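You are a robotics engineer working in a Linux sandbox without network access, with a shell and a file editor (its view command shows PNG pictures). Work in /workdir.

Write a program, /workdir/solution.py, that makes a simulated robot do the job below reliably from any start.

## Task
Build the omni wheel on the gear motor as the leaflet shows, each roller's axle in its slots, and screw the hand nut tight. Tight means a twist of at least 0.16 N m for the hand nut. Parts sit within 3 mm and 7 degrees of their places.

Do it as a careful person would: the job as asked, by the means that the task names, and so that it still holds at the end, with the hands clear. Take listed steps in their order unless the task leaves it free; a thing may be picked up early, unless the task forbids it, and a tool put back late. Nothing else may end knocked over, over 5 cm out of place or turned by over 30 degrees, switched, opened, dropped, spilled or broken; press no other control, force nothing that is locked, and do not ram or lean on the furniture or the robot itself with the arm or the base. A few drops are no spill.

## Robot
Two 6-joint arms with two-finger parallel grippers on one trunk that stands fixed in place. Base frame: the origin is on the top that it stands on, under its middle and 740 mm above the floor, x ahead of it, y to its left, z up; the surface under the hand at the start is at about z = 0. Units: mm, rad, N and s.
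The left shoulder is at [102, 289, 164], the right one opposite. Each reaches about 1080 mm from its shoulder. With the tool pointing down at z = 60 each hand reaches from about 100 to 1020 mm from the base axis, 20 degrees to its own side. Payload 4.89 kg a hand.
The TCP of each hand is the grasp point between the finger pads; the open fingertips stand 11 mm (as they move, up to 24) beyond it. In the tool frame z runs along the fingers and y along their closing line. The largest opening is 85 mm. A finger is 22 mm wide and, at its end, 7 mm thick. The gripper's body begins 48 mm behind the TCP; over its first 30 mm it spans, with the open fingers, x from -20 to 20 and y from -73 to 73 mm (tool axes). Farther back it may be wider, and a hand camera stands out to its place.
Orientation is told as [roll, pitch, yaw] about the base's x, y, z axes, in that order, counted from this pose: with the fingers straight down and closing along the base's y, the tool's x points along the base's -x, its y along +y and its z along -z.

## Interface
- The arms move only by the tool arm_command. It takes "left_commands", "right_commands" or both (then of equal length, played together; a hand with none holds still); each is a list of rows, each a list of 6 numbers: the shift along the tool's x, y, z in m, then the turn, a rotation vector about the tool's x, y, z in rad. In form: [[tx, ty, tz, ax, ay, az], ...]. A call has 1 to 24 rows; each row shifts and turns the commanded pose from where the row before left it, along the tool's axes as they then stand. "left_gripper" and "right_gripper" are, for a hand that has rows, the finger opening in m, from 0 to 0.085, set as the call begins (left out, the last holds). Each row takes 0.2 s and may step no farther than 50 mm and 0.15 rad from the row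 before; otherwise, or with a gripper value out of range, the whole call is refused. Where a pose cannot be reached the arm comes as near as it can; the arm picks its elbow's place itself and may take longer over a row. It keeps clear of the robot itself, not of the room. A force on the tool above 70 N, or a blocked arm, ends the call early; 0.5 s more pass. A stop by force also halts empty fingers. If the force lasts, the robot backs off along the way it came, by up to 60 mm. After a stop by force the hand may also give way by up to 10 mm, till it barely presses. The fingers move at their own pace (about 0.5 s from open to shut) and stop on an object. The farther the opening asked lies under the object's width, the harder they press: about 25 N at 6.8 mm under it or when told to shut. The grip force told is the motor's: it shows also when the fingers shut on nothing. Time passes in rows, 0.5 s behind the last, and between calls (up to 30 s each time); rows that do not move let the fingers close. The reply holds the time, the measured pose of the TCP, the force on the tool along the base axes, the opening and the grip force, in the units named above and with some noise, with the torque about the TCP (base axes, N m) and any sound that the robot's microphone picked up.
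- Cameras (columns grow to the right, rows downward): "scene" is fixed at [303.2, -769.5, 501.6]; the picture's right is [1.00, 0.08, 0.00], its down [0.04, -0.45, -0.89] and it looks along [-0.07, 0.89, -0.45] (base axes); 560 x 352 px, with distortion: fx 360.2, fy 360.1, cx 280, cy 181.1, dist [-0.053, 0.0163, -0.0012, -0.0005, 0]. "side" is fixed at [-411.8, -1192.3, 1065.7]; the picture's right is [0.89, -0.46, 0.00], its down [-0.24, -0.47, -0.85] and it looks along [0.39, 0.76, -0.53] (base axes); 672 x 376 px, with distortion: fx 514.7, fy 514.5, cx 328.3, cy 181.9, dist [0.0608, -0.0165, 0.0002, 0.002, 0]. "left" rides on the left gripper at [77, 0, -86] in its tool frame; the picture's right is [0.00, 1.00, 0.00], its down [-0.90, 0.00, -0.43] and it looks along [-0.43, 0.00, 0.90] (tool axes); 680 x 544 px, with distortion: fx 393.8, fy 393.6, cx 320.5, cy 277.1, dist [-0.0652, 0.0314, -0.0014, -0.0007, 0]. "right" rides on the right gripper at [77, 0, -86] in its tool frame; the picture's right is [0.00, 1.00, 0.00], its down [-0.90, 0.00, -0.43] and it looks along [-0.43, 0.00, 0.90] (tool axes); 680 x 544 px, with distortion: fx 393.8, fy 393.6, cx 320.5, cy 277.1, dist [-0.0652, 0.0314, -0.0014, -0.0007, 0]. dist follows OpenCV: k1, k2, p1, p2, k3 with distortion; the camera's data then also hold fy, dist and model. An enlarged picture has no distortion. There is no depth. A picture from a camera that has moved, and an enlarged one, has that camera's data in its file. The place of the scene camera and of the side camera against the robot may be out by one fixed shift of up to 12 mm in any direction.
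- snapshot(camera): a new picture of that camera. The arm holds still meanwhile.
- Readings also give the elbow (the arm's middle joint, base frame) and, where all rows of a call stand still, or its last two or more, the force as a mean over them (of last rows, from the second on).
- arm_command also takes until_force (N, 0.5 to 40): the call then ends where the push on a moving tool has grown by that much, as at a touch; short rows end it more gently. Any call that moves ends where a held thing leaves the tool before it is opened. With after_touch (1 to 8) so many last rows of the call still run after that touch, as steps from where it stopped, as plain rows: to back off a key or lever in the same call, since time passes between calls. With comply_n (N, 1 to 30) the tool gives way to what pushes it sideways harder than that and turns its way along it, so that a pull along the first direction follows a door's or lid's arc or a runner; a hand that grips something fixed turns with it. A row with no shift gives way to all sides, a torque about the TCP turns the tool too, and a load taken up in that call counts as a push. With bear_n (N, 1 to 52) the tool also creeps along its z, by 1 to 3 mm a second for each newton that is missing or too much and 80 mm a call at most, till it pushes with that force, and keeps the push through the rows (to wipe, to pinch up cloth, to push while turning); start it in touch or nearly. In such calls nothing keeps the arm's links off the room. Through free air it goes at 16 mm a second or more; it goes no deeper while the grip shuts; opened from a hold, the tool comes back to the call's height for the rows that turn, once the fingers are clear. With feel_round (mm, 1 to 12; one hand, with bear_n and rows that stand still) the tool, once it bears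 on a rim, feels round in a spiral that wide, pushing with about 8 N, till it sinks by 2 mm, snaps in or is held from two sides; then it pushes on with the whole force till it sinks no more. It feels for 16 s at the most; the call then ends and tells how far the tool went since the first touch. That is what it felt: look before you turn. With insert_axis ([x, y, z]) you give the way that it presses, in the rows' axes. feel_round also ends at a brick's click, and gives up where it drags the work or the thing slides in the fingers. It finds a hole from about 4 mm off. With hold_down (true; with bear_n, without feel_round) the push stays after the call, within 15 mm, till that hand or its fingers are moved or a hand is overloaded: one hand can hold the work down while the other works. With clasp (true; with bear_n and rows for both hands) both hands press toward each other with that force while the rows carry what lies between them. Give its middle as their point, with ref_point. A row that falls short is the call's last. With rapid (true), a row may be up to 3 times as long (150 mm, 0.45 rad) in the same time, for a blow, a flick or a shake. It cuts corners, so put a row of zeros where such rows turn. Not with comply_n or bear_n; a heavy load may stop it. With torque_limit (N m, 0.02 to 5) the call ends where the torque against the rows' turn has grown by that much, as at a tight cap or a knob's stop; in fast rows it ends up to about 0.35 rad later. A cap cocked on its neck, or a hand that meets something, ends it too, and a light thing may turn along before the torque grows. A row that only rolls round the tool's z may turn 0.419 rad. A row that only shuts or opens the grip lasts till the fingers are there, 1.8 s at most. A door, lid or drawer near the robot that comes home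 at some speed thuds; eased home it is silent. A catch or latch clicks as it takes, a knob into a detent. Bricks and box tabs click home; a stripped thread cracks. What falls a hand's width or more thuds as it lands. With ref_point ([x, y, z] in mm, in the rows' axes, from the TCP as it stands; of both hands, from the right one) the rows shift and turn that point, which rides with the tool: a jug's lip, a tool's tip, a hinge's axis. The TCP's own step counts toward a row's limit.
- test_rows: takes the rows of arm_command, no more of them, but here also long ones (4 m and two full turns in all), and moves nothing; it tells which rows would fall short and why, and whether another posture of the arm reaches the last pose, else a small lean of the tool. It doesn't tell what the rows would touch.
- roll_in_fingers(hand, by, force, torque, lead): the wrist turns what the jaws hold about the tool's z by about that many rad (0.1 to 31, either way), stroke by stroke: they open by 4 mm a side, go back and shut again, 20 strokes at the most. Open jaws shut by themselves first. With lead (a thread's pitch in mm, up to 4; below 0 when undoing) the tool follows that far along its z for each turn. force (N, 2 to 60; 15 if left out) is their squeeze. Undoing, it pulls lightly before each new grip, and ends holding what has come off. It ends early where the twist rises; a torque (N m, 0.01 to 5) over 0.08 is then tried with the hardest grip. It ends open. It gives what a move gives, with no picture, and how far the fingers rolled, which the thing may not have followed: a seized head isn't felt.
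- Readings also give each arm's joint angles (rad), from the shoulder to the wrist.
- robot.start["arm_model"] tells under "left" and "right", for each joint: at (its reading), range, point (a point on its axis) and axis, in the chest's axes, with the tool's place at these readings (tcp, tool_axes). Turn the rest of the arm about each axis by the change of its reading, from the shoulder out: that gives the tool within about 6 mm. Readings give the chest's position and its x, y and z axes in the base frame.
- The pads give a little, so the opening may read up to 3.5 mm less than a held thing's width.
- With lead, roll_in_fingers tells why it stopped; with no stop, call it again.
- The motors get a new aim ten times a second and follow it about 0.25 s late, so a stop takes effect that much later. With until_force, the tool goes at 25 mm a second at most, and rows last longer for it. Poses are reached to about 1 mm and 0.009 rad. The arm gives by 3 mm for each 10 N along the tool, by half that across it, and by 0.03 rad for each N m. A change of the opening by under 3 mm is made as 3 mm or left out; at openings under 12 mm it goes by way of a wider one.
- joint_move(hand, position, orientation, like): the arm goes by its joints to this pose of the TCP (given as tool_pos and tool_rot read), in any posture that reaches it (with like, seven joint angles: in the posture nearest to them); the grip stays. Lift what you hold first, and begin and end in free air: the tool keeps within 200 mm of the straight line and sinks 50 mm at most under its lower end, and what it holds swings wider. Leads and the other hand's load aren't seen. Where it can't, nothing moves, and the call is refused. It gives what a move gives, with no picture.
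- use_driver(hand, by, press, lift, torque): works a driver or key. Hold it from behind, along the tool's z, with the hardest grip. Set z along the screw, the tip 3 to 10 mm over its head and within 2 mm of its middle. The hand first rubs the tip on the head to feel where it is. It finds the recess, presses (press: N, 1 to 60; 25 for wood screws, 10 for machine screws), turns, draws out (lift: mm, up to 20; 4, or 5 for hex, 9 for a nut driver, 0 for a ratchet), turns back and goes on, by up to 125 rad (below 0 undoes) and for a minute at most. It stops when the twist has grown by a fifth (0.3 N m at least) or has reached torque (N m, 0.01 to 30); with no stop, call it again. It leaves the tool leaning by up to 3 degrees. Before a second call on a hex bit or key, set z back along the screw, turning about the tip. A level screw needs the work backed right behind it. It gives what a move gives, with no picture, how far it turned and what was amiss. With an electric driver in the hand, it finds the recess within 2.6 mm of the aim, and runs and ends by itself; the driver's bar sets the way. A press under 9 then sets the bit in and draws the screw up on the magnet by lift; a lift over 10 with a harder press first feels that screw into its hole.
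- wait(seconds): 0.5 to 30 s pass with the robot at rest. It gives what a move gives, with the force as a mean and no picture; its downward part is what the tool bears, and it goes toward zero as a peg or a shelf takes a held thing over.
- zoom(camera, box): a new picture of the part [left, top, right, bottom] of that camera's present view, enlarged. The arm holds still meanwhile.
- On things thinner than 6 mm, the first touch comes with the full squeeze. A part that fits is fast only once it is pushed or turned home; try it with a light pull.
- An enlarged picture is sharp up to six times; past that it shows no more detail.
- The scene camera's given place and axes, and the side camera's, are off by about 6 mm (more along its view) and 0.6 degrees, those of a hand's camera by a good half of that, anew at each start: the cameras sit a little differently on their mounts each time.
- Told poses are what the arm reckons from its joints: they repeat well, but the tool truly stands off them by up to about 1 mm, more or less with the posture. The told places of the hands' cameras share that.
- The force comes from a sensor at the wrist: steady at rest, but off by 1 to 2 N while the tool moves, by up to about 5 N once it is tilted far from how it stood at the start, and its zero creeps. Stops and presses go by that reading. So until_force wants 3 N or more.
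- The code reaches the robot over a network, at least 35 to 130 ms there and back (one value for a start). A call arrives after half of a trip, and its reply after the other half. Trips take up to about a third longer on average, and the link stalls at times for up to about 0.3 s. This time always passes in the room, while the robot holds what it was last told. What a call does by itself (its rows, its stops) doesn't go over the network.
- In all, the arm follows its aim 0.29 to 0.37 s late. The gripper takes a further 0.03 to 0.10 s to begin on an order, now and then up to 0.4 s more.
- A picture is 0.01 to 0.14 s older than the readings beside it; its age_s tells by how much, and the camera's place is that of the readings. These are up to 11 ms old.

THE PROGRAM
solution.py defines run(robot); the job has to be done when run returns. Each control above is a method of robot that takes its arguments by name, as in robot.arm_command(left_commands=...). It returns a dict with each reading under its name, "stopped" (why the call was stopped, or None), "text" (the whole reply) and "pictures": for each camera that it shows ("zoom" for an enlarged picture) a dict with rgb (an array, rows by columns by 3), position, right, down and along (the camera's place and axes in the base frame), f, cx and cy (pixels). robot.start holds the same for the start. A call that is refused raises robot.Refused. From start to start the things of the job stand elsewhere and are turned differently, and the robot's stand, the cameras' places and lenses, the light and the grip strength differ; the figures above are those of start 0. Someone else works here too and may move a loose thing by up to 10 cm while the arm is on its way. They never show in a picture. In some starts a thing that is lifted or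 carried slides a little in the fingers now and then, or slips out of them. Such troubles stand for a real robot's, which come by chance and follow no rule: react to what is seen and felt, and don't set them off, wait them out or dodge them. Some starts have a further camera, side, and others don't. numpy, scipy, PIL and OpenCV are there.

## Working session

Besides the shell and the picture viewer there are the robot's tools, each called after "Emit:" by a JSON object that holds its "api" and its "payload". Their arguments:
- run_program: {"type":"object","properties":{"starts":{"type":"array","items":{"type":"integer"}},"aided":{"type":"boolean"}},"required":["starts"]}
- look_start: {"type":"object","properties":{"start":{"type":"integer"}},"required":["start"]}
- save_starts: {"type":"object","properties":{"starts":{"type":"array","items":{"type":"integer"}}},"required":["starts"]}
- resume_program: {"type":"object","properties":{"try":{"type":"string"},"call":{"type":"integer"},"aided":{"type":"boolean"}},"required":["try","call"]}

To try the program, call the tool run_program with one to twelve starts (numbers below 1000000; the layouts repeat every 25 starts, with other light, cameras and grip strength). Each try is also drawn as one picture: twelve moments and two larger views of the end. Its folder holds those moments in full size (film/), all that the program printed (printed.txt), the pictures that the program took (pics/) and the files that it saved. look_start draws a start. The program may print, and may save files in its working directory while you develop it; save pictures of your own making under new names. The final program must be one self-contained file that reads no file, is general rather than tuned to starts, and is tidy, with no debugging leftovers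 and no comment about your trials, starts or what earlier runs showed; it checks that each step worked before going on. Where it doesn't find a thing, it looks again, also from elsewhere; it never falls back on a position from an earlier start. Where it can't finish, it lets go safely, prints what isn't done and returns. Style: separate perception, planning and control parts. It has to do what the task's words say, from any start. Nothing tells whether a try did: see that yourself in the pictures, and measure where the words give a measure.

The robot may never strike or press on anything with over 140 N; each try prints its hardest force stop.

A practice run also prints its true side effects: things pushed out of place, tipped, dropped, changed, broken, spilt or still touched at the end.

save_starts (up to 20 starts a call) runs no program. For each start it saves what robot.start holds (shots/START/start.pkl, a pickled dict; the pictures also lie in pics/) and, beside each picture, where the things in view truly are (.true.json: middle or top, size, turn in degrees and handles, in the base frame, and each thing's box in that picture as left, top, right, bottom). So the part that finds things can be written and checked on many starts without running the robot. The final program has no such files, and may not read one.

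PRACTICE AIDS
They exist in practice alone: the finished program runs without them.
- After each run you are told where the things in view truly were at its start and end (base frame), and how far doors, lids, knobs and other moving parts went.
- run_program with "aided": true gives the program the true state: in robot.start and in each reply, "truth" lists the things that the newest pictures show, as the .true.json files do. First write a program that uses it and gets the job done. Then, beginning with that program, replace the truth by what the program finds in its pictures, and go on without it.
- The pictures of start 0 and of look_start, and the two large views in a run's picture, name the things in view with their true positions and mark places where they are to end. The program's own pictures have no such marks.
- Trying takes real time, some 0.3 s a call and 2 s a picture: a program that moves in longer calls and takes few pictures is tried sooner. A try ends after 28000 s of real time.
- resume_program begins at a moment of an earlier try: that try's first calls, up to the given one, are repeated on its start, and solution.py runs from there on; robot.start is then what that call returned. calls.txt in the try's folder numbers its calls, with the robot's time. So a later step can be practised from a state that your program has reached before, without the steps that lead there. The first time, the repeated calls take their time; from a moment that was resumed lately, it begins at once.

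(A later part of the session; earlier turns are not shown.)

Emit:
{"api": "resume_program", "payload": {"try": "runs/011_start10", "call": 301}}

```text
start 10: the program ran to its end; ended at 636 s after 11 calls; force stops 0; side effects: none; picture: runs/012_start10/film.png
truly, at the start (base frame, mm): blue spoke plate middle [377.0, 533.0, 7.0], turned -64.0 degrees; roller middle [209.0, 479.0, 20.0], turned -97.0 degrees; roller middle [202.0, 427.0, 20.0], turned -97.0 degrees; roller middle [196.0, 376.0, 20.0], turned -97.0 degrees; roller middle [189.0, 324.0, 20.0], turned -97.0 degrees; roller middle [182.0, 272.0, 20.0], turned -97.0 degrees; white spoke plate middle [384.0, 180.0, 15.0], turned 176.0 degrees; roller middle [172.0, 4.0, 20.0], turned -97.0 degrees; roller middle [165.0, -47.0, 20.0], turned -97.0 degrees; roller middle [158.0, -99.0, 20.0], turned -97.0 degrees; roller middle [151.0, -151.0, 20.0], turned -97.0 degrees; roller middle [144.0, -204.0, 20.0], turned -97.0 degrees; green spoke plate middle [410.0, -41.0, 5.0], turned 110.0 degrees; hand nut middle [264.0, -158.0, 10.0], turned 66.0 degrees; leaflet middle [636.0, 86.0, 133.0], turned -87.0 degrees; roller holder middle [158.0, -100.0, 11.0], turned -97.0 degrees
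truly, at the end (base frame, mm): blue spoke plate middle [273.0, 131.0, 53.0], turned -162.0 degrees; roller middle [214.0, 147.0, 85.0], turned 162.0 degrees; roller middle [236.0, 81.0, 85.0], turned -126.0 degrees; roller middle [271.0, 189.0, 85.0], turned -90.0 degrees; roller middle [305.0, 178.0, 56.0], turned -126.0 degrees; roller middle [234.0, 178.0, 56.0], turned -54.0 degrees; white spoke plate middle [271.0, 130.0, 75.0], turned -162.0 degrees; roller middle [327.0, 112.0, 56.0], turned -18.0 degrees; roller middle [270.0, 70.0, 56.0], turned -90.0 degrees; roller middle [214.0, 111.0, 56.0], turned 18.0 degrees; roller middle [328.0, 147.0, 85.0], turned 18.0 degrees; roller middle [306.0, 80.0, 85.0], turned -54.0 degrees; green spoke plate middle [272.0, 132.0, 94.0], turned 54.0 degrees; hand nut middle [270.0, 130.0, 109.0], turned -143.0 degrees; roller holder middle [195.0, 375.0, 11.0], turned -97.0 degrees; roller holder middle [158.0, -100.0, 11.0], turned -98.0 degrees
start 462.6 [270.0, 129.8, 137.3] [-0.011, 0.005, 2.827] F [-0.7, 0.0, 1.4] T [0.04, -0.18, 0.0] 36.7 right joints allow a turn about the tool's z of: [4.887, -1.047] / stopped in row 13 (right hand): the force on the tool changed by as much as was asked; the commanded pose now lies on the row's line, as far along as the tool got
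turn 466.9 [270.3, 129.8, 136.6] [-0.002, -0.014, 0.312] F [0.7, 8.0, 2.9] T [-0.32, -0.25, 0.06] 36.7 right joints allow a turn about the tool's z of: [2.269, -3.665]
turn 471.3 [269.9, 129.6, 136.1] [0.005, 0.012, -2.082] F [0.7, 6.8, 3.2] T [-0.14, -0.3, 0.04] 36.7 right hand out of reach, approached as far as the arm can: row 18 (row 18: joint 6 at its end (1 is at the shoulder); short by 0.0 mm and 0.122 rad) / right joints allow a turn about the tool's z of: [0.0, -6.109]
still 472.9 [269.9, 129.6, 136.1] [0.005, 0.014, -2.082] F [0.5, 7.0, 3.0] T [-0.12, -0.42, 0.04] 36.7 right joints allow a turn about the tool's z of: [0.0, -6.109]
pull 474.8 [269.9, 129.6, 136.1] [0.001, 0.012, -2.084] F [0.5, 9.5, -4.1] T [0.05, -0.55, 0.05] 36.7 right joints allow a turn about the tool's z of: [0.0, -6.109]
back 476.8 [270.0, 129.6, 136.1] [0.001, 0.012, -2.084] F [-0.5, 7.2, 2.6] T [0.11, -0.39, 0.05] 36.7 right joints allow a turn about the tool's z of: [0.0, -6.109]
roll 543.1 [270.0, 129.3, 133.3] [-0.007, -0.001, -1.732] F [-0.9, 0.1, -1.0] T [-0.01, -0.13, 0.01] 55.0 fingers rolled: 15.359 / strokes: 6
roll 610.4 [269.7, 128.9, 130.8] [0.007, 0.007, -1.723] F [-0.7, 0.1, -0.4] T [-0.02, -0.08, 0.02] 55.0 fingers rolled: 15.708 / strokes: 6
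roll 635.3 [269.9, 129.7, 131.5] [-0.002, -0.007, -0.314] F [-1.2, -0.3, 0.1] T [0.03, -0.17, 0.03] 55.4 fingers rolled: 1.344 / strokes: 3 / stopped: the twist at the wrist rose to the torque asked for
```

```bash
cd /workdir; ls; ls src dev runs; wc -l src/*.py; cat src/a_head.py src/b_models.py src/b_z_dev.py
```

```text
dev
pics
runs
shots
solution.py
src
start0
v
dev:
ba.py
base.py
build.py
dims.json
dims2.json
lib.py
mont.py
overview.py
shapes_dev.py
t_find.py
util.py

runs:
003_start0
004_start0
005_start0
006_start0
006_start1
006_start10
006_start11
006_start2
006_start3
006_start4
006_start5
006_start6
006_start7
006_start8
006_start9
007_start0
008_start0
009_start1
010_start1
011_start0
011_start1
011_start10
011_start5
012_start10

src:
a_head.py
b_models.py
b_z_dev.py
c1_fit.py
c2_find.py
d_plan.py
e_control.py
f_job.py
  188 src/a_head.py
  176 src/b_models.py
   24 src/b_z_dev.py
  148 src/c1_fit.py
  113 src/c2_find.py
  168 src/d_plan.py
  130 src/e_control.py
  229 src/f_job.py
 1176 total
"""Build the omni wheel on the gear motor and tighten its hand nut.

Lengths are in mm, angles in rad, forces in N. Poses are 4 x 4 matrices in the base frame.
The file has five parts: geometry, models of the parts, perception, planning and control;
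the job at its end ties them together.
"""
import itertools
from dataclasses import dataclass
from functools import cached_property, lru_cache

import cv2
import numpy as np
from scipy.spatial import ConvexHull
from scipy.spatial.transform import Rotation

# ======================================================================================
# Geometry
# ======================================================================================

FIFTH = 2 * np.pi / 5
X, Y, Z = np.eye(3)


def shift(x=0.0, y=0.0, z=0.0):
    pose = np.eye(4)
    pose[:3, 3] = x, y, z
    return pose


def turn(rotvec):
    pose = np.eye(4)
    pose[:3, :3] = cv2.Rodrigues(np.asarray(rotvec, float))[0]
    return pose


def nudge(step):
    """The pose made of a shift (first three numbers) and a rotation vector (last three)."""
    return shift(*step[:3]) @ turn(step[3:6])


def inverse(pose):
    result = np.eye(4)
    result[:3, :3] = pose[:3, :3].T
    result[:3, 3] = -pose[:3, :3].T @ pose[:3, 3]
    return result


def apply(pose, points):
    return np.asarray(points, float) @ pose[:3, :3].T + pose[:3, 3]


def place_of(pose):
    return pose[:3, 3].copy()


def rotvec_of(pose):
    return Rotation.from_matrix(pose[:3, :3]).as_rotvec()


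def yaw_of(pose):
    return float(np.arctan2(pose[1, 0], pose[0, 0]))


def tilt_of(pose):
    return float(np.arccos(np.clip(pose[2, 2], -1, 1)))


def wrap(angle, period=2 * np.pi):
    return (angle + period / 2) % period - period / 2


def unit(vectors):
    return vectors / np.maximum(np.linalg.norm(vectors, axis=-1, keepdims=True), 1e-9)


def level(place, yaw=0.0):
    """An upright pose at a place."""
    return shift(*place) @ turn(yaw * Z)


def gap_between(first, second):
    return float(np.linalg.norm(first[:3, 3] - second[:3, 3]))


def ring(radius, z, count=48, phase=0.0):
    angles = phase + 2 * np.pi * np.arange(count) / count
    return np.column_stack([radius * np.cos(angles), radius * np.sin(angles), np.full(count, float(z))])


def at_height(outline, z):
    outline = np.asarray(outline, float)[:, :2]
    return np.column_stack([outline, np.full(len(outline), float(z))])


def prism(outline, low, high):
    return np.vstack([at_height(outline, low), at_height(outline, high)])


def box(xs, ys, zs):
    return np.array(list(itertools.product(xs, ys, zs)), float)


def closed(points):
    return np.vstack([points, points[:1]])


def fivefold(pieces):
    return [apply(turn(k * FIFTH * Z), piece) for k in range(5) for piece in pieces]


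def mirrored(points):
    return np.asarray(points, float) * [1, -1, 1]


def sample_line(line, spacing):
    """Evenly spaced points on a polyline, and its direction at each."""
    steps = np.diff(line, axis=0)
    ends = np.concatenate([[0], np.cumsum(np.linalg.norm(steps, axis=1))])
    count = max(1, round(ends[-1] / spacing))
    along = (np.arange(count) + 0.5) * ends[-1] / count
    index = np.minimum(np.searchsorted(ends, along, side="right") - 1, len(steps) - 1)
    directions = unit(steps[index])
    return line[index] + directions * (along - ends[index])[:, None], directions


def planes_of(points):
    """The faces of the convex hull of points, as rows (nx, ny, nz, d) that are negative inside."""
    return np.unique(np.round(ConvexHull(points).equations, 5), axis=0)


class Shape:
    """A rigid thing: its sharp edges, its smooth convex bodies and the convex solids it fills."""

    def __init__(self, edges=(), smooth=(), solids=(), spacing=1.6):
        sampled = [sample_line(np.asarray(line, float), spacing) for line in edges]
        self.points = np.vstack([np.empty((0, 3))] + [s[0] for s in sampled])
        self.directions = np.vstack([np.empty((0, 3))] + [s[1] for s in sampled])
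        self.smooth = list(smooth)
        self.corners = [np.asarray(solid, float) for solid in solids]
        self.solids = [planes_of(solid) for solid in self.corners]
        self.spacing = spacing
        everything = np.vstack([self.points] + self.smooth + self.corners)
        self.extent = box(*zip(everything.min(axis=0), everything.max(axis=0)))

    def outline_from(self, eye):
        """Points and directions of all edges and of the smooth bodies' contours as seen from eye."""
        points, directions = [self.points], [self.directions]
        for body in self.smooth:
            rays = body - eye
            ahead = unit(rays.mean(axis=0))
            across = np.linalg.svd(ahead[None])[2][1:]
            flat = (rays @ across.T) / (rays @ ahead)[:, None]
            contour = body[ConvexHull(flat).vertices]
            more_points, more_directions = sample_line(closed(contour), self.spacing)
            points.append(more_points)
            directions.append(more_directions)
        return np.vstack(points), np.vstack(directions)

    def hides(self, eye, points, skin=0.3):
        """Which of the lines of sight from eye to points pass through the shape."""
        rays = points - eye
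        hidden = np.zeros(len(points), bool)
        for planes in self.solids:
            outside = planes[:, :3] @ eye + planes[:, 3] + skin
            rate = rays @ planes[:, :3].T
            crossing = -outside / np.where(np.abs(rate) < 1e-9, 1e-9, rate)
            enters = np.where(rate < 0, crossing, 0).max(axis=1)
            leaves = np.where(rate >= 0, crossing, 1).min(axis=1)
            hidden |= enters < np.minimum(leaves, 1)
        return hidden

    def distance(self, points):
        """A lower bound on how far the nearest of points is from the shape; negative inside."""
        return min((points @ planes[:, :3].T + planes[:, 3]).max(axis=1).min() for planes in self.solids)

    @cached_property
    def skin(self):
        """Points about 3 mm apart all over the surface of the solids."""
        points = []
        for corners in self.corners:
            for a, b, c in corners[ConvexHull(corners).simplices]:
                n = int(np.linalg.norm([b - a, c - a, c - b], axis=1).max() / 3) + 1
                i, j = np.triu_indices(n + 1)
                points.append(a + np.outer(i, b - a) / n + np.outer(n - j, c - a) / n)
        points = np.vstack(points)
        return points[np.unique(np.round(points / 2), axis=0, return_index=True)[1]]


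# ======================================================================================
# Models of the parts and of the hand
# ======================================================================================

HUB_RADIUS, BORE_RADIUS, WHEEL_RADIUS = 24.0, 14.4, 74.5
SPOKE_WIDTH = 13.0
SLOT_RADIUS, SLOT_DEPTH, AXLE_DEPTH = 60.2, 7.2, 4.5
ROLLER_RADIUS, PIN_RADIUS, CRADLE_HEIGHT = 14.1, 2.2, 20.0
FLANGE_TOP, SHAFT_TOP, STUD_TOP = 46.0, 97.0, 111.0
NUT_WIDTH, THREAD_PITCH = 36.5, 1.25


@dataclass(eq=False)
class Kind:
    """What is known of a sort of thing beforehand."""

    name: str
    shape: Shape
    colour: str = ""
    outline: list = ()        # lines that show from above, all at the height `top`
    patches: np.ndarray = ()  # points within the outline that have the thing's colour
    top: float = 0.0
    period: float = FIFTH     # the turn about z after which it looks the same
    rest: float = 0.0         # the height of its origin where it usually lies
    spoke: float = 0.0        # a plate's upper spokes point this way from a corner of its bore
    tips: float = 0.0         # how high on it the fingertips take it
    width: float = SPOKE_WIDTH  # how wide it is between the fingers


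@dataclass(eq=False)
class Thing:
    kind: Kind
    pose: np.ndarray

    @property
    def place(self):
        return place_of(self.pose)


def beside_gap(radius, side):
    """A point of a spoke's head, given along and across the middle line of the gap beside it."""
    return apply(turn(FIFTH / 2 * Z), [radius, -side, 0])[:2]


def spoke_model(low, high, slotted):
    """Edges, solids and the top outline of a spoke along x."""
    root, neck, throat, shoulder = (23.0, 6.9), (54.15, 6.1), (56.15, 8.1), (56.15, 11.55)
    tip, rim, crown = beside_gap(66.6, 23.7), (72.8, 13.2), (73.2, 0.0)
    runs = [[root, neck], [throat, shoulder], [tip, rim], [rim, crown]]
    edges = [at_height(run, z) for run in runs for z in (low, high)] + [at_height([shoulder, tip], low)]

    def solid(half, top):
        return np.vstack([prism(half, low, top), mirrored(prism(half, low, top))])

    solids = [solid([root, (56.15, 6.1)], high)]
    if slotted:
        def slot(offset, side):
            return beside_gap(SLOT_RADIUS + offset, side)
        mouth = [slot(-4.87, 23.7), slot(-4.87, 32), slot(4.87, 32), slot(4.87, 23.7)]
        edges += [at_height(mouth[k:k + 2], high) for k in range(3)]
        edges += [at_height([slot(wall, 23.7), slot(wall, 32)], high - 1.35) for wall in (-3.47, 3.47)]
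        edges += [at_height([slot(-3.47, 23.7), slot(3.47, 23.7)], high - SLOT_DEPTH)]
        solids += [solid([shoulder, tip, rim, crown], high - SLOT_DEPTH),
                   solid([(56.15, 6.1), slot(-4.87, 32), (73.2, 5)], high)]
    else:
        edges += [at_height([shoulder, tip], high)]
        solids += [solid([shoulder, tip, rim, crown], high)]
    outline = at_height([root, neck, throat, shoulder, tip, rim, crown], high)
    return edges + [mirrored(edge) for edge in edges], solids, [outline, mirrored(outline)]


def plate_kind(colour, tiers, tips):
    """A spoke plate from its tiers of spokes (turn, low, high, slotted). x points to a corner of the bore."""
    edges, solids = [], []
    for angle, low, high, slotted in tiers:
        more_edges, more_solids, outline = ([apply(turn(angle * Z), piece) for piece in pieces]
                                            for pieces in spoke_model(low, high, slotted))
        edges += more_edges
        solids += more_solids
    spoke, _, top, _ = tiers[-1]
    upper = [ring(HUB_RADIUS, top, 60, spoke)[3:10], ring(BORE_RADIUS, top, 5)[:2]]
    edges += upper + [ring(HUB_RADIUS, 0.5, 60, tiers[0][0])[3:10], ring(BORE_RADIUS, 0.5, 5)[:2]]
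    solids += [prism(np.vstack([ring(BORE_RADIUS, 0, 5)[:2], ring(HUB_RADIUS, 0, 20)[:5]]), 0, top)]
    patches = np.vstack([ring(radius, top, 5, spoke) for radius in (20, 32, 44, 56, 66)])
    return Kind(f"{colour} plate", Shape(fivefold(edges), (), fivefold(solids)), colour,
                fivefold(outline + upper), patches, top, spoke=spoke, tips=tips)


def roller_kind():
    """A barrel on an axle along x."""
    def barrel(around, stations):
        profile = [(x, ROLLER_RADIUS - 3.45 * (x / 22.2) ** 2) for x in np.linspace(-20, 20, stations)]
        profile += [(end * (20 + 2.2 * np.sin(a)), 9.05 + 2.2 * np.cos(a)) for a in (0.5, 1, 1.57) for end in (-1, 1)]
        return np.vstack([ring(radius, x, around) for x, radius in profile])[:, [2, 0, 1]]

    def axle(around):
        return prism(ring(PIN_RADIUS, 0, around), -30.15, 30.15)[:, [2, 0, 1]]

    flat = barrel(4, 7)[:, :2]
    outline = closed(at_height(flat[ConvexHull(flat).vertices], 0))
    shape = Shape((), [barrel(48, 13), axle(24)], [barrel(12, 5), axle(8)], spacing=1.0)
    return Kind("roller", shape, "orange", [outline], box((-16, -8, 0, 8, 16), (-7, 0, 7), [0]),
                period=np.pi, rest=CRADLE_HEIGHT, tips=-8.0, width=2 * ROLLER_RADIUS)


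def nut_kind():
    """A knob with five lobes, one along x, and a brass insert."""
    angles = np.linspace(0, 2 * np.pi, 101)
    lobes = (18.15 + 1.78 * np.cos(5 * angles))[:, None] * np.column_stack([np.cos(angles), np.sin(angles)])
    upper = [at_height(lobes, 18.4), closed(ring(4.6, 18.6, 24)), closed(ring(5.87, 18.6, 24))]
    solids = fivefold([prism(np.vstack([lobes[95:100], lobes[:6], [(0, 0)]]), 6.1, 18.4)])
    solids += [prism(ring(16.4, 0, 15), 6.1, 18.4), prism(ring(9, 0, 10), 0, 6.1)]
    shape = Shape(upper + [at_height(lobes, 6.1)], (), solids, spacing=1.0)
    return Kind("hand nut", shape, "black", upper[::2], ring(12, 18.4, 10), 18.4, tips=7.0, width=NUT_WIDTH)


def shaft_kind():
    """The motor's five-sided shaft, with a corner along x, and the threaded stud on it."""
    foot, head, crown = (closed(ring(r, z, 5)) for r, z in ((13.65, FLANGE_TOP), (13.65, 94), (11.25, SHAFT_TOP)))
    edges = [run[k:k + 2] for run in (foot, head, crown) for k in range(5)]
    edges += [np.array([foot[k], head[k]]) for k in range(5)]
    edges += [closed(ring(22.5, FLANGE_TOP)), closed(ring(3.0, STUD_TOP, 24))]
    solids = [prism(ring(22.5, 0, 16), 0, FLANGE_TOP), np.vstack([foot, head, crown]),
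              np.vstack([prism(ring(4, 0, 12), SHAFT_TOP, STUD_TOP - 1), ring(3, STUD_TOP, 12)])]
    return Kind("shaft", Shape(edges, (), solids, spacing=1.0))


def motor_kind():
    """The gear motor's housing on its base plate."""
    corners = closed(at_height([(43.5, 53.7), (-43.5, 53.7), (-43.5, -53.7), (43.5, -53.7)], 7.6))
    edges = [corners[k:k + 2] for k in range(4)]
    edges += [closed(ring(4.3, 10.3, 16) + screw) for screw in box((-35.1, 35.1), (-45.1, 45.1), [0])]
    solids = [box((-43.5, 43.5), (-53.7, 53.7), (0, 7.6)), box((-30, 30), (-30, 30), (0, 28)),
              prism(ring(25.5, 0, 16), 0, 36)]
    patches = np.vstack([box((-20, 0, 20), (-47, 47), [7.6]), box((-38, 38), (-25, 0, 25), [7.6])])
    return Kind("gear motor", Shape(edges, (), solids), "white", edges[:4], patches, 7.6, np.pi)


def cradle_kind():
    """The stretch of a roller holder round one roller, in that roller's frame."""
    rails = [box((side * 24, side * 36), (-45, 45), (-CRADLE_HEIGHT, 2)) for side in (-1, 1)]
    return Kind("roller holder", Shape((), (), rails + [box((-36, 36), (-45, 45), (-CRADLE_HEIGHT, -16))]))


BLUE = plate_kind("blue", [(0, 0.5, 14, True)], tips=2.5)
WHITE = plate_kind("white", [(0, 0.4, 9.1, False), (FIFTH / 2, 15.3, 29, True)], tips=13.5)
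GREEN = plate_kind("green", [(FIFTH / 2, 0.5, 9.8, False)], tips=2.0)
ROLLER, NUT, SHAFT, MOTOR, CRADLE = roller_kind(), nut_kind(), shaft_kind(), motor_kind(), cradle_kind()


def finger_reach(width):
    """How far the fingertips stand beyond the TCP at an opening."""
    return np.sqrt(57.5 ** 2 - (width / 2 - 5.7) ** 2) - 33


@lru_cache(maxsize=None)
def hand_shape(width, fingers_only=False):
    """The gripper and its camera in the tool's frame, at an opening in whole mm."""
    def link(half_width, joints, radius):
        discs = np.vstack([ring(radius, 0, 8, np.pi / 8)[:, :2] + joint for joint in joints])
        return prism(discs, -half_width, half_width)[:, [2, 0, 1]]

    pad, tip = width / 2, finger_reach(width)
    swing = 0.8 * (1 - width / 85) - 0.117
    knuckle, heel = (pad + 7.5, tip - 44.5), (pad + 25.5, tip - 51)
    crank = (30.6 + 31.7 * np.cos(swing), -83.5 + 31.7 * np.sin(swing))
    profile = [(pad, tip), (pad + 7.5, tip), (pad + 14, tip - 19), (pad + 15, tip - 38), (pad, tip - 38)]
    finger = [prism(profile, -11, 11)[:, [2, 0, 1]],
              link(13.5, [(pad + 8.5, tip - 36), knuckle, heel], 7),
              link(13.5, [heel, crank, (30.6, -83.5)], 7),
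              link(19.5, [knuckle, (13.2, -77.5)], 7)]
    body = [box((-20, 20), (-38, 38), (-78, -58)), prism(ring(45, 0, 12), -190, -75),
            box((30, 100), (-24, 24), (-120, -88))]
    return Shape((), (), finger + [mirrored(solid) for solid in finger] + ([] if fingers_only else body))


class _Dev:
    scores = []
    verbose = False
    n = 0
    def found(self, thing, support, share):
        if self.verbose: print('   cand', thing.kind.name, np.round(thing.place, 1), 'yaw %.1f sup %.2f col %.2f' % (np.degrees(yaw_of(thing.pose)), support, share))
    def notes(self, reply):
        t = ' / '.join(l for l in reply['text'].split('\n') if l.strip() and not l.startswith(('left_', 'right_', 'chest', 'time_s')) and 'joints allow a turn' not in l)
        return t.replace("the force on the tool changed by as much as was asked; the commanded pose now lies on the row's line, as far along as the tool got", 'TOUCH')
    def draw(self, picture, things, name):
        im = np.clip(picture.rgb, 0, 255).astype(np.uint8)[:, :, ::-1].copy()
        for t in things:
            m = EdgeMatch(picture, t.kind.shape, inverse(picture.pose) @ t.pose, 1, [o for o in things if o is not t])
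            for u, v in m.origins: cv2.circle(im, (int(u * 16), int(v * 16)), 10, (0, 255, 255), -1, cv2.LINE_AA, 4)
        self.n += 1
        cv2.imwrite(name if name.endswith('.png') else 'dbg_%03d_%s.jpg' % (self.n, name), im)
        return im
def fmt(pose):
    return '(%.1f %.1f %.1f | %.1f %.1f %.1f)' % (*pose[:3, 3], *np.degrees(Rotation.from_matrix(pose[:3, :3]).as_euler('xyz')))
def tfmt(pose):
    return fmt(pose @ np.diag([-1., 1, -1, 1]))
DEV = _Dev()
```

```bash
cd /workdir; cat src/c1_fit.py src/c2_find.py
```

```text
# ======================================================================================
# Perception
# ======================================================================================


class Picture:
    """A camera picture with its lens, the told pose of its camera and what hides things in it."""

    def __init__(self, data, correction=None, offset=(0, 0, 0)):
        axes = np.column_stack([data["right"], data["down"], data["along"]])
        self.told = shift(*np.add(data["position"], offset))
        self.told[:3, :3] = Rotation.from_matrix(axes).as_matrix()
        self.pose = self.told if correction is None else self.told @ correction
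        self.focal = np.array([data["f"], data.get("fy", data["f"])])
        self.centre = np.array([data["cx"], data["cy"]])
        self.distortion = np.asarray(data.get("dist", np.zeros(5)), float)
        self.rgb = cv2.GaussianBlur(data["rgb"].astype(np.float32), (0, 0), 0.7)
        self.size = np.array(self.rgb.shape[1::-1])
        self.screens = []

    def pixels(self, points):
        """Where points, given in the camera's frame, lie in the picture."""
        depth = np.maximum(points[..., 2], 1.0)
        x, y = np.clip(points[..., 0] / depth, -2, 2), np.clip(points[..., 1] / depth, -2, 2)
        k1, k2, p1, p2, _ = self.distortion
        r2 = x * x + y * y
        gain = 1 + r2 * (k1 + k2 * r2)
        bent = np.stack([x * gain + 2 * p1 * x * y + p2 * (r2 + 2 * x * x),
                         y * gain + 2 * p2 * x * y + p1 * (r2 + 2 * y * y)], axis=-1)
        return bent * self.focal + self.centre

    def project(self, points):
        return self.pixels(apply(inverse(self.pose), points))

    def holds(self, pixels, margin=2.0):
        return np.all((pixels > margin) & (pixels < self.size - 1 - margin), axis=-1)

    def colours(self, pixels):
        pixels = pixels.astype(np.float32)
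        return cv2.remap(self.rgb, pixels[..., 0], pixels[..., 1], cv2.INTER_CUBIC, borderMode=cv2.BORDER_REPLICATE)

    def hidden(self, points, others=()):
        """Which points, given in the camera's frame, lie behind the hand or behind other things."""
        hidden = np.zeros(len(points), bool)
        screens = [(shape, pose, -0.6) for shape, pose in self.screens]
        for shape, pose, skin in screens + [(other.kind.shape, other.pose, 0.0) for other in others]:
            back = inverse(pose) @ self.pose
            hidden |= shape.hides(place_of(back), apply(back, points), skin)
        return hidden


class EdgeMatch:
    """The visible edge points of a shape in a picture, each with the picture's edges near it."""

    CHOICES = 4

    def __init__(self, picture, shape, seen_as, reach, others=()):
        eye = place_of(inverse(seen_as))
        points, directions = shape.outline_from(eye)
        local = apply(seen_as, points)
        pixels = picture.pixels(local)
        tangents = picture.pixels(apply(seen_as, points + 0.1 * directions)) - pixels
        scale = picture.focal[0] / np.maximum(local[:, 2], 1.0)
        keep = picture.holds(pixels, 3) & (local[:, 2] > 20) & (np.linalg.norm(tangents, axis=1) > 0.03 * scale)
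        keep[keep] = ~shape.hides(eye, points[keep])
        keep[keep] = ~picture.hidden(local[keep], others)
        self.picture, self.points, self.origins, self.scale = picture, points[keep], pixels[keep], scale[keep]
        tangents = unit(tangents[keep])
        self.normals = tangents[:, ::-1] * [1, -1]
        self.offsets = self.strengths = np.zeros((0, self.CHOICES))
        if len(self.points):
            self.offsets, self.strengths = self._search(tangents, reach)

    def _search(self, tangents, reach):
        """The strongest colour steps across each edge point: their offsets in mm and their weights."""
        half = int(np.clip(reach * np.median(self.scale), 3, 40)) + 2
        across = np.arange(-half, half + 1.0)
        line = self.origins[:, None] + across[None, :, None] * self.normals[:, None]
        side = tangents[:, None] * np.clip(0.5 * self.scale, 1, 2.5)[:, None, None]
        profile = sum(self.picture.colours(line + k * side) for k in (-1, 0, 1)) / 3
        grey = profile.mean(axis=2, keepdims=True)
        profile = grey + (profile - grey) * (0.8 + 130 / (np.abs(grey) + 15))
        slope = np.linalg.norm(profile[:, 2:] - profile[:, :-2], axis=2) / (2 * np.sqrt(3))
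        before, here, after = slope[:, :-2], slope[:, 1:-1], slope[:, 2:]
        peaks = np.where((here >= before) & (here > after) & self.picture.holds(line[:, 2:-2]), here, 0)
        fine = 0.5 * (before - after) / np.minimum(before - 2 * here + after, -1e-6)
        offsets = (across[2:-2] + np.clip(fine, -0.5, 0.5)) / self.scale[:, None]
        strengths = np.clip((peaks - 1.2) / 6.0, 0, None)
        strengths = strengths / (1 + strengths)
        best = np.argsort(-strengths * np.exp(-0.5 * (offsets / reach) ** 2), axis=1)[:, :self.CHOICES]
        return np.take_along_axis(offsets, best, 1), np.take_along_axis(strengths, best, 1)

    def positions(self, seen_as):
        """How far, in mm, each edge point has gone across its edge with the shape at a new pose."""
        moved = self.picture.pixels(apply(seen_as, self.points)) - self.origins
        return np.einsum("ij,ij->i", moved, self.normals) / self.scale

    def pull(self, positions, width):
        """For each edge point: the way to its likeliest picture edge, and the trust in it."""
        misses = self.offsets - positions[:, None]
        widths = np.maximum(width, 0.45 / self.scale)[:, None]
        trust = self.strengths / (1 + (misses / widths) ** 2) ** 2
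        best = trust.argmax(axis=1)[:, None]
        return np.take_along_axis(misses, best, 1)[:, 0], np.take_along_axis(trust, best, 1)[:, 0]

    def support(self, seen_as):
        """The share of the edge points that lie on an edge of the picture."""
        misses = np.abs(self.offsets - self.positions(seen_as)[:, None])
        near = (misses < np.maximum(0.35, 0.8 / self.scale)[:, None]) & (self.strengths > 0.1)
        return float(near.any(axis=1).mean()) if len(near) >= 12 else 0.0


def adjust(sights, spread, reaches):
    """Find the numbers that lay shapes on their edges in pictures.

    A sight is (picture, shape, function from the numbers to the shape's pose in the camera's frame,
    things that may hide it). spread is how far each number may be from zero.
    Returns the numbers and the support that each sight gives them.
    """
    spread = np.asarray(spread, float)
    free = np.flatnonzero(spread > 0)
    values = np.zeros(len(spread))
    for reach in reaches:
        matches = [(EdgeMatch(picture, shape, seen(values), reach, others), seen)
                   for picture, shape, seen, others in sights]
        slope = np.vstack([
            np.column_stack([match.positions(seen(values + step)) for step in 0.01 * np.diag(spread)[free]])
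            - match.positions(seen(values))[:, None] for match, seen in matches]) / 0.01
        share = np.concatenate([np.full(len(match.points), 60 / (60 + len(match.points))) for match, _ in matches])
        for width in np.geomspace(reach / 2, max(reach / 6, 0.15), 6):
            pulls = [match.pull(match.positions(seen(values)), width) for match, seen in matches]
            misses, trust = (np.concatenate(column) for column in zip(*pulls))
            weighted = slope.T * trust * share / max(width / 2, 0.25) ** 2
            pull = weighted @ misses - values[free] / spread[free]
            values[free] += np.linalg.solve(weighted @ slope + np.eye(len(free)), pull) * spread[free]
    return values, [match.support(seen(values)) for match, seen in matches]


def fit(pictures, thing, spread, others=(), reaches=(4, 2, 1)):
    """The thing, shifted and turned within spread (along its own axes) onto its edges, and their support."""
    def sight(picture):
        start = inverse(picture.pose) @ thing.pose
        return picture, thing.kind.shape, lambda values: start @ nudge(values), others

    values, support = adjust([sight(picture) for picture in pictures], spread, reaches)
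    return Thing(thing.kind, thing.pose @ nudge(values)), max(support)


def has_colour(rgb, colour):
    """Which of the colours rgb pass for the named one under any usual light."""
    red, green, blue = np.moveaxis(rgb + 4.0, -1, 0)
    if colour == "orange":
        return (green < 0.6 * red) & (blue < 0.4 * red) & (red > 45)
    if colour == "blue":
        return (blue > 1.25 * red) & (blue > 1.1 * green)
    if colour == "green":
        return (green > 1.2 * red) & (green > 1.1 * blue)
    brightest, darkest = np.max(rgb, axis=-1), np.min(rgb, axis=-1)
    if colour == "white":
        return (darkest > 70) & (darkest > 0.58 * brightest)
    return (brightest < 110) & (brightest - darkest < 28)


def colour_share(picture, thing, others=()):
    """The share of the thing's visible patches that have its colour in the picture."""
    local = apply(inverse(picture.pose) @ thing.pose, thing.kind.patches)
    pixels = picture.pixels(local)
    visible = picture.holds(pixels) & ~picture.hidden(local, others)
    return float(has_colour(picture.colours(pixels[None])[0], thing.kind.colour)[visible].mean()) if visible.any() else 0.0


@lru_cache(maxsize=None)
def templates(kind):
    """The cell size for searching a kind, and for each yaw its edge directions and patches on that grid."""
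    sampled = [sample_line(line, 0.5) for line in kind.outline]
    points, directions = (np.vstack(column) for column in zip(*sampled))
    radius = np.linalg.norm(points[:, :2], axis=1).max()
    cell = np.sqrt(radius) / 2.8
    half = int(radius / cell) + 2

    def raster(places, values):
        grid = np.zeros((2 * half + 1, 2 * half + 1), np.float32)
        columns, rows = np.round(places[:, :2] / cell).astype(int).T + half
        np.add.at(grid, (rows, columns), values / len(places))
        return grid

    found = []
    for yaw in np.linspace(0, kind.period, int(kind.period * radius / (2 * cell)), endpoint=False):
        pose = turn(yaw * Z)
        doubled = 2 * (np.arctan2(directions[:, 1], directions[:, 0]) + yaw + np.pi / 2)
        found.append((yaw, raster(apply(pose, points), np.cos(doubled)), raster(apply(pose, points), np.sin(doubled)),
                      raster(apply(pose, kind.patches), np.ones(len(kind.patches)))))
    return cell, found


def likely_poses(picture, kind, area, height, count):
    """Upright poses at a height, within area (x0, y0, x1, y1), where the picture looks most like the kind."""
    cell, found = templates(kind)
    xs, ys = np.arange(area[0] - 75, area[2] + 75, cell), np.arange(area[1] - 75, area[3] + 75, cell)
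    grid = np.stack([*np.meshgrid(xs, ys), np.full((len(ys), len(xs)), height + kind.top)], axis=-1)
    pixels = picture.project(grid).astype(np.float32)
    smoothing = 0.3 * cell * picture.focal[0] / (picture.pose[2, 3] - height - kind.top)
    view = cv2.remap(cv2.GaussianBlur(picture.rgb, (0, 0), max(smoothing, 0.3)), pixels[..., 0], pixels[..., 1],
                     cv2.INTER_LINEAR, borderMode=cv2.BORDER_REPLICATE)
    inside = picture.holds(pixels)
    coloured = has_colour(view, kind.colour) & inside
    if not coloured.any():
        return []
    left, top, columns, rows = cv2.boundingRect(cv2.dilate(coloured.astype(np.uint8), np.ones((9, 9))))
    grid, view, inside, coloured = (a[top:top + rows, left:left + columns] for a in (grid, view, inside, coloured))
    along_x, along_y = cv2.Sobel(view, -1, 1, 0) / 8, cv2.Sobel(view, -1, 0, 1) / 8
    scale = inside / ((along_x ** 2 + along_y ** 2).sum(axis=2) + 100)
    fields = [(along_x ** 2 - along_y ** 2).sum(axis=2) * scale, (2 * along_x * along_y).sum(axis=2) * scale, coloured]
    fields = [cv2.GaussianBlur(field.astype(np.float32), (0, 0), 0.6) for field in fields]
    best, best_yaw = np.zeros(inside.shape, np.float32), np.zeros(inside.shape)
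    for yaw, *kernels in found:
        cosine, sine, colour = (cv2.filter2D(field, -1, kernel, borderType=cv2.BORDER_CONSTANT)
                                for field, kernel in zip(fields, kernels))
        score = (cosine + sine) * colour
        best_yaw[score > best] = yaw
        best = np.maximum(best, score)
    best *= inside & np.all((grid[..., :2] >= area[:2]) & (grid[..., :2] <= area[2:]), axis=-1)
    poses = []
    while len(poses) < count and best.max() > 0.15:
        row, column = np.unravel_index(best.argmax(), best.shape)
        poses.append((level((*grid[row, column, :2], height), best_yaw[row, column]), float(best.max())))
        cv2.circle(best, (int(column), int(row)), int(20 / cell), 0, -1)
    return poses


def find(picture, kind, area, count=1, others=()):
    """The things of a kind that the picture shows lying within area, each with a mark for how well."""
    found = []
    for pose, score in likely_poses(picture, kind, area, kind.rest, count + 2):
        thing, support = fit([picture], Thing(kind, pose), (4, 4, 3, 0, 0, 0.1), others, (4, 2, 1.5))
        DEV.found(thing, support, colour_share(picture, thing, others))  #DEV
        if (score > 0.55 or support > 0.68) and colour_share(picture, thing, others) > 0.8:
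            found.append((thing, score + support))
    return sorted(found, key=lambda entry: -entry[1])[:count]


def calibrate(pictures, things):
    """How the camera truly sits on its mount, from pictures of the same things taken from several sides.

    Returns that correction, the things at their refined poses and the mean support of their edges.
    """
    def moved(index, values):
        own = values[9 + 6 * index:15 + 6 * index]
        return shift(*values[6:9]) @ things[index].pose @ nudge(own)

    def sight(picture, index):
        return (picture, things[index].kind.shape,
                lambda values: inverse(picture.told @ nudge(values)) @ moved(index, values),
                things[:index] + things[index + 1:])

    spread = [3, 3, 3, 0.007, 0.007, 0.007, 6, 6, 0.3] + [0.3, 0.3, 0.3, 0, 0, 0.08] * len(things)
    sights = [sight(picture, index) for picture in pictures for index in range(len(things))]
    values, support = adjust(sights, spread, (8, 5, 3, 1.5, 1))
    return nudge(values), [Thing(t.kind, moved(k, values)) for k, t in enumerate(things)], float(np.mean(support))
```

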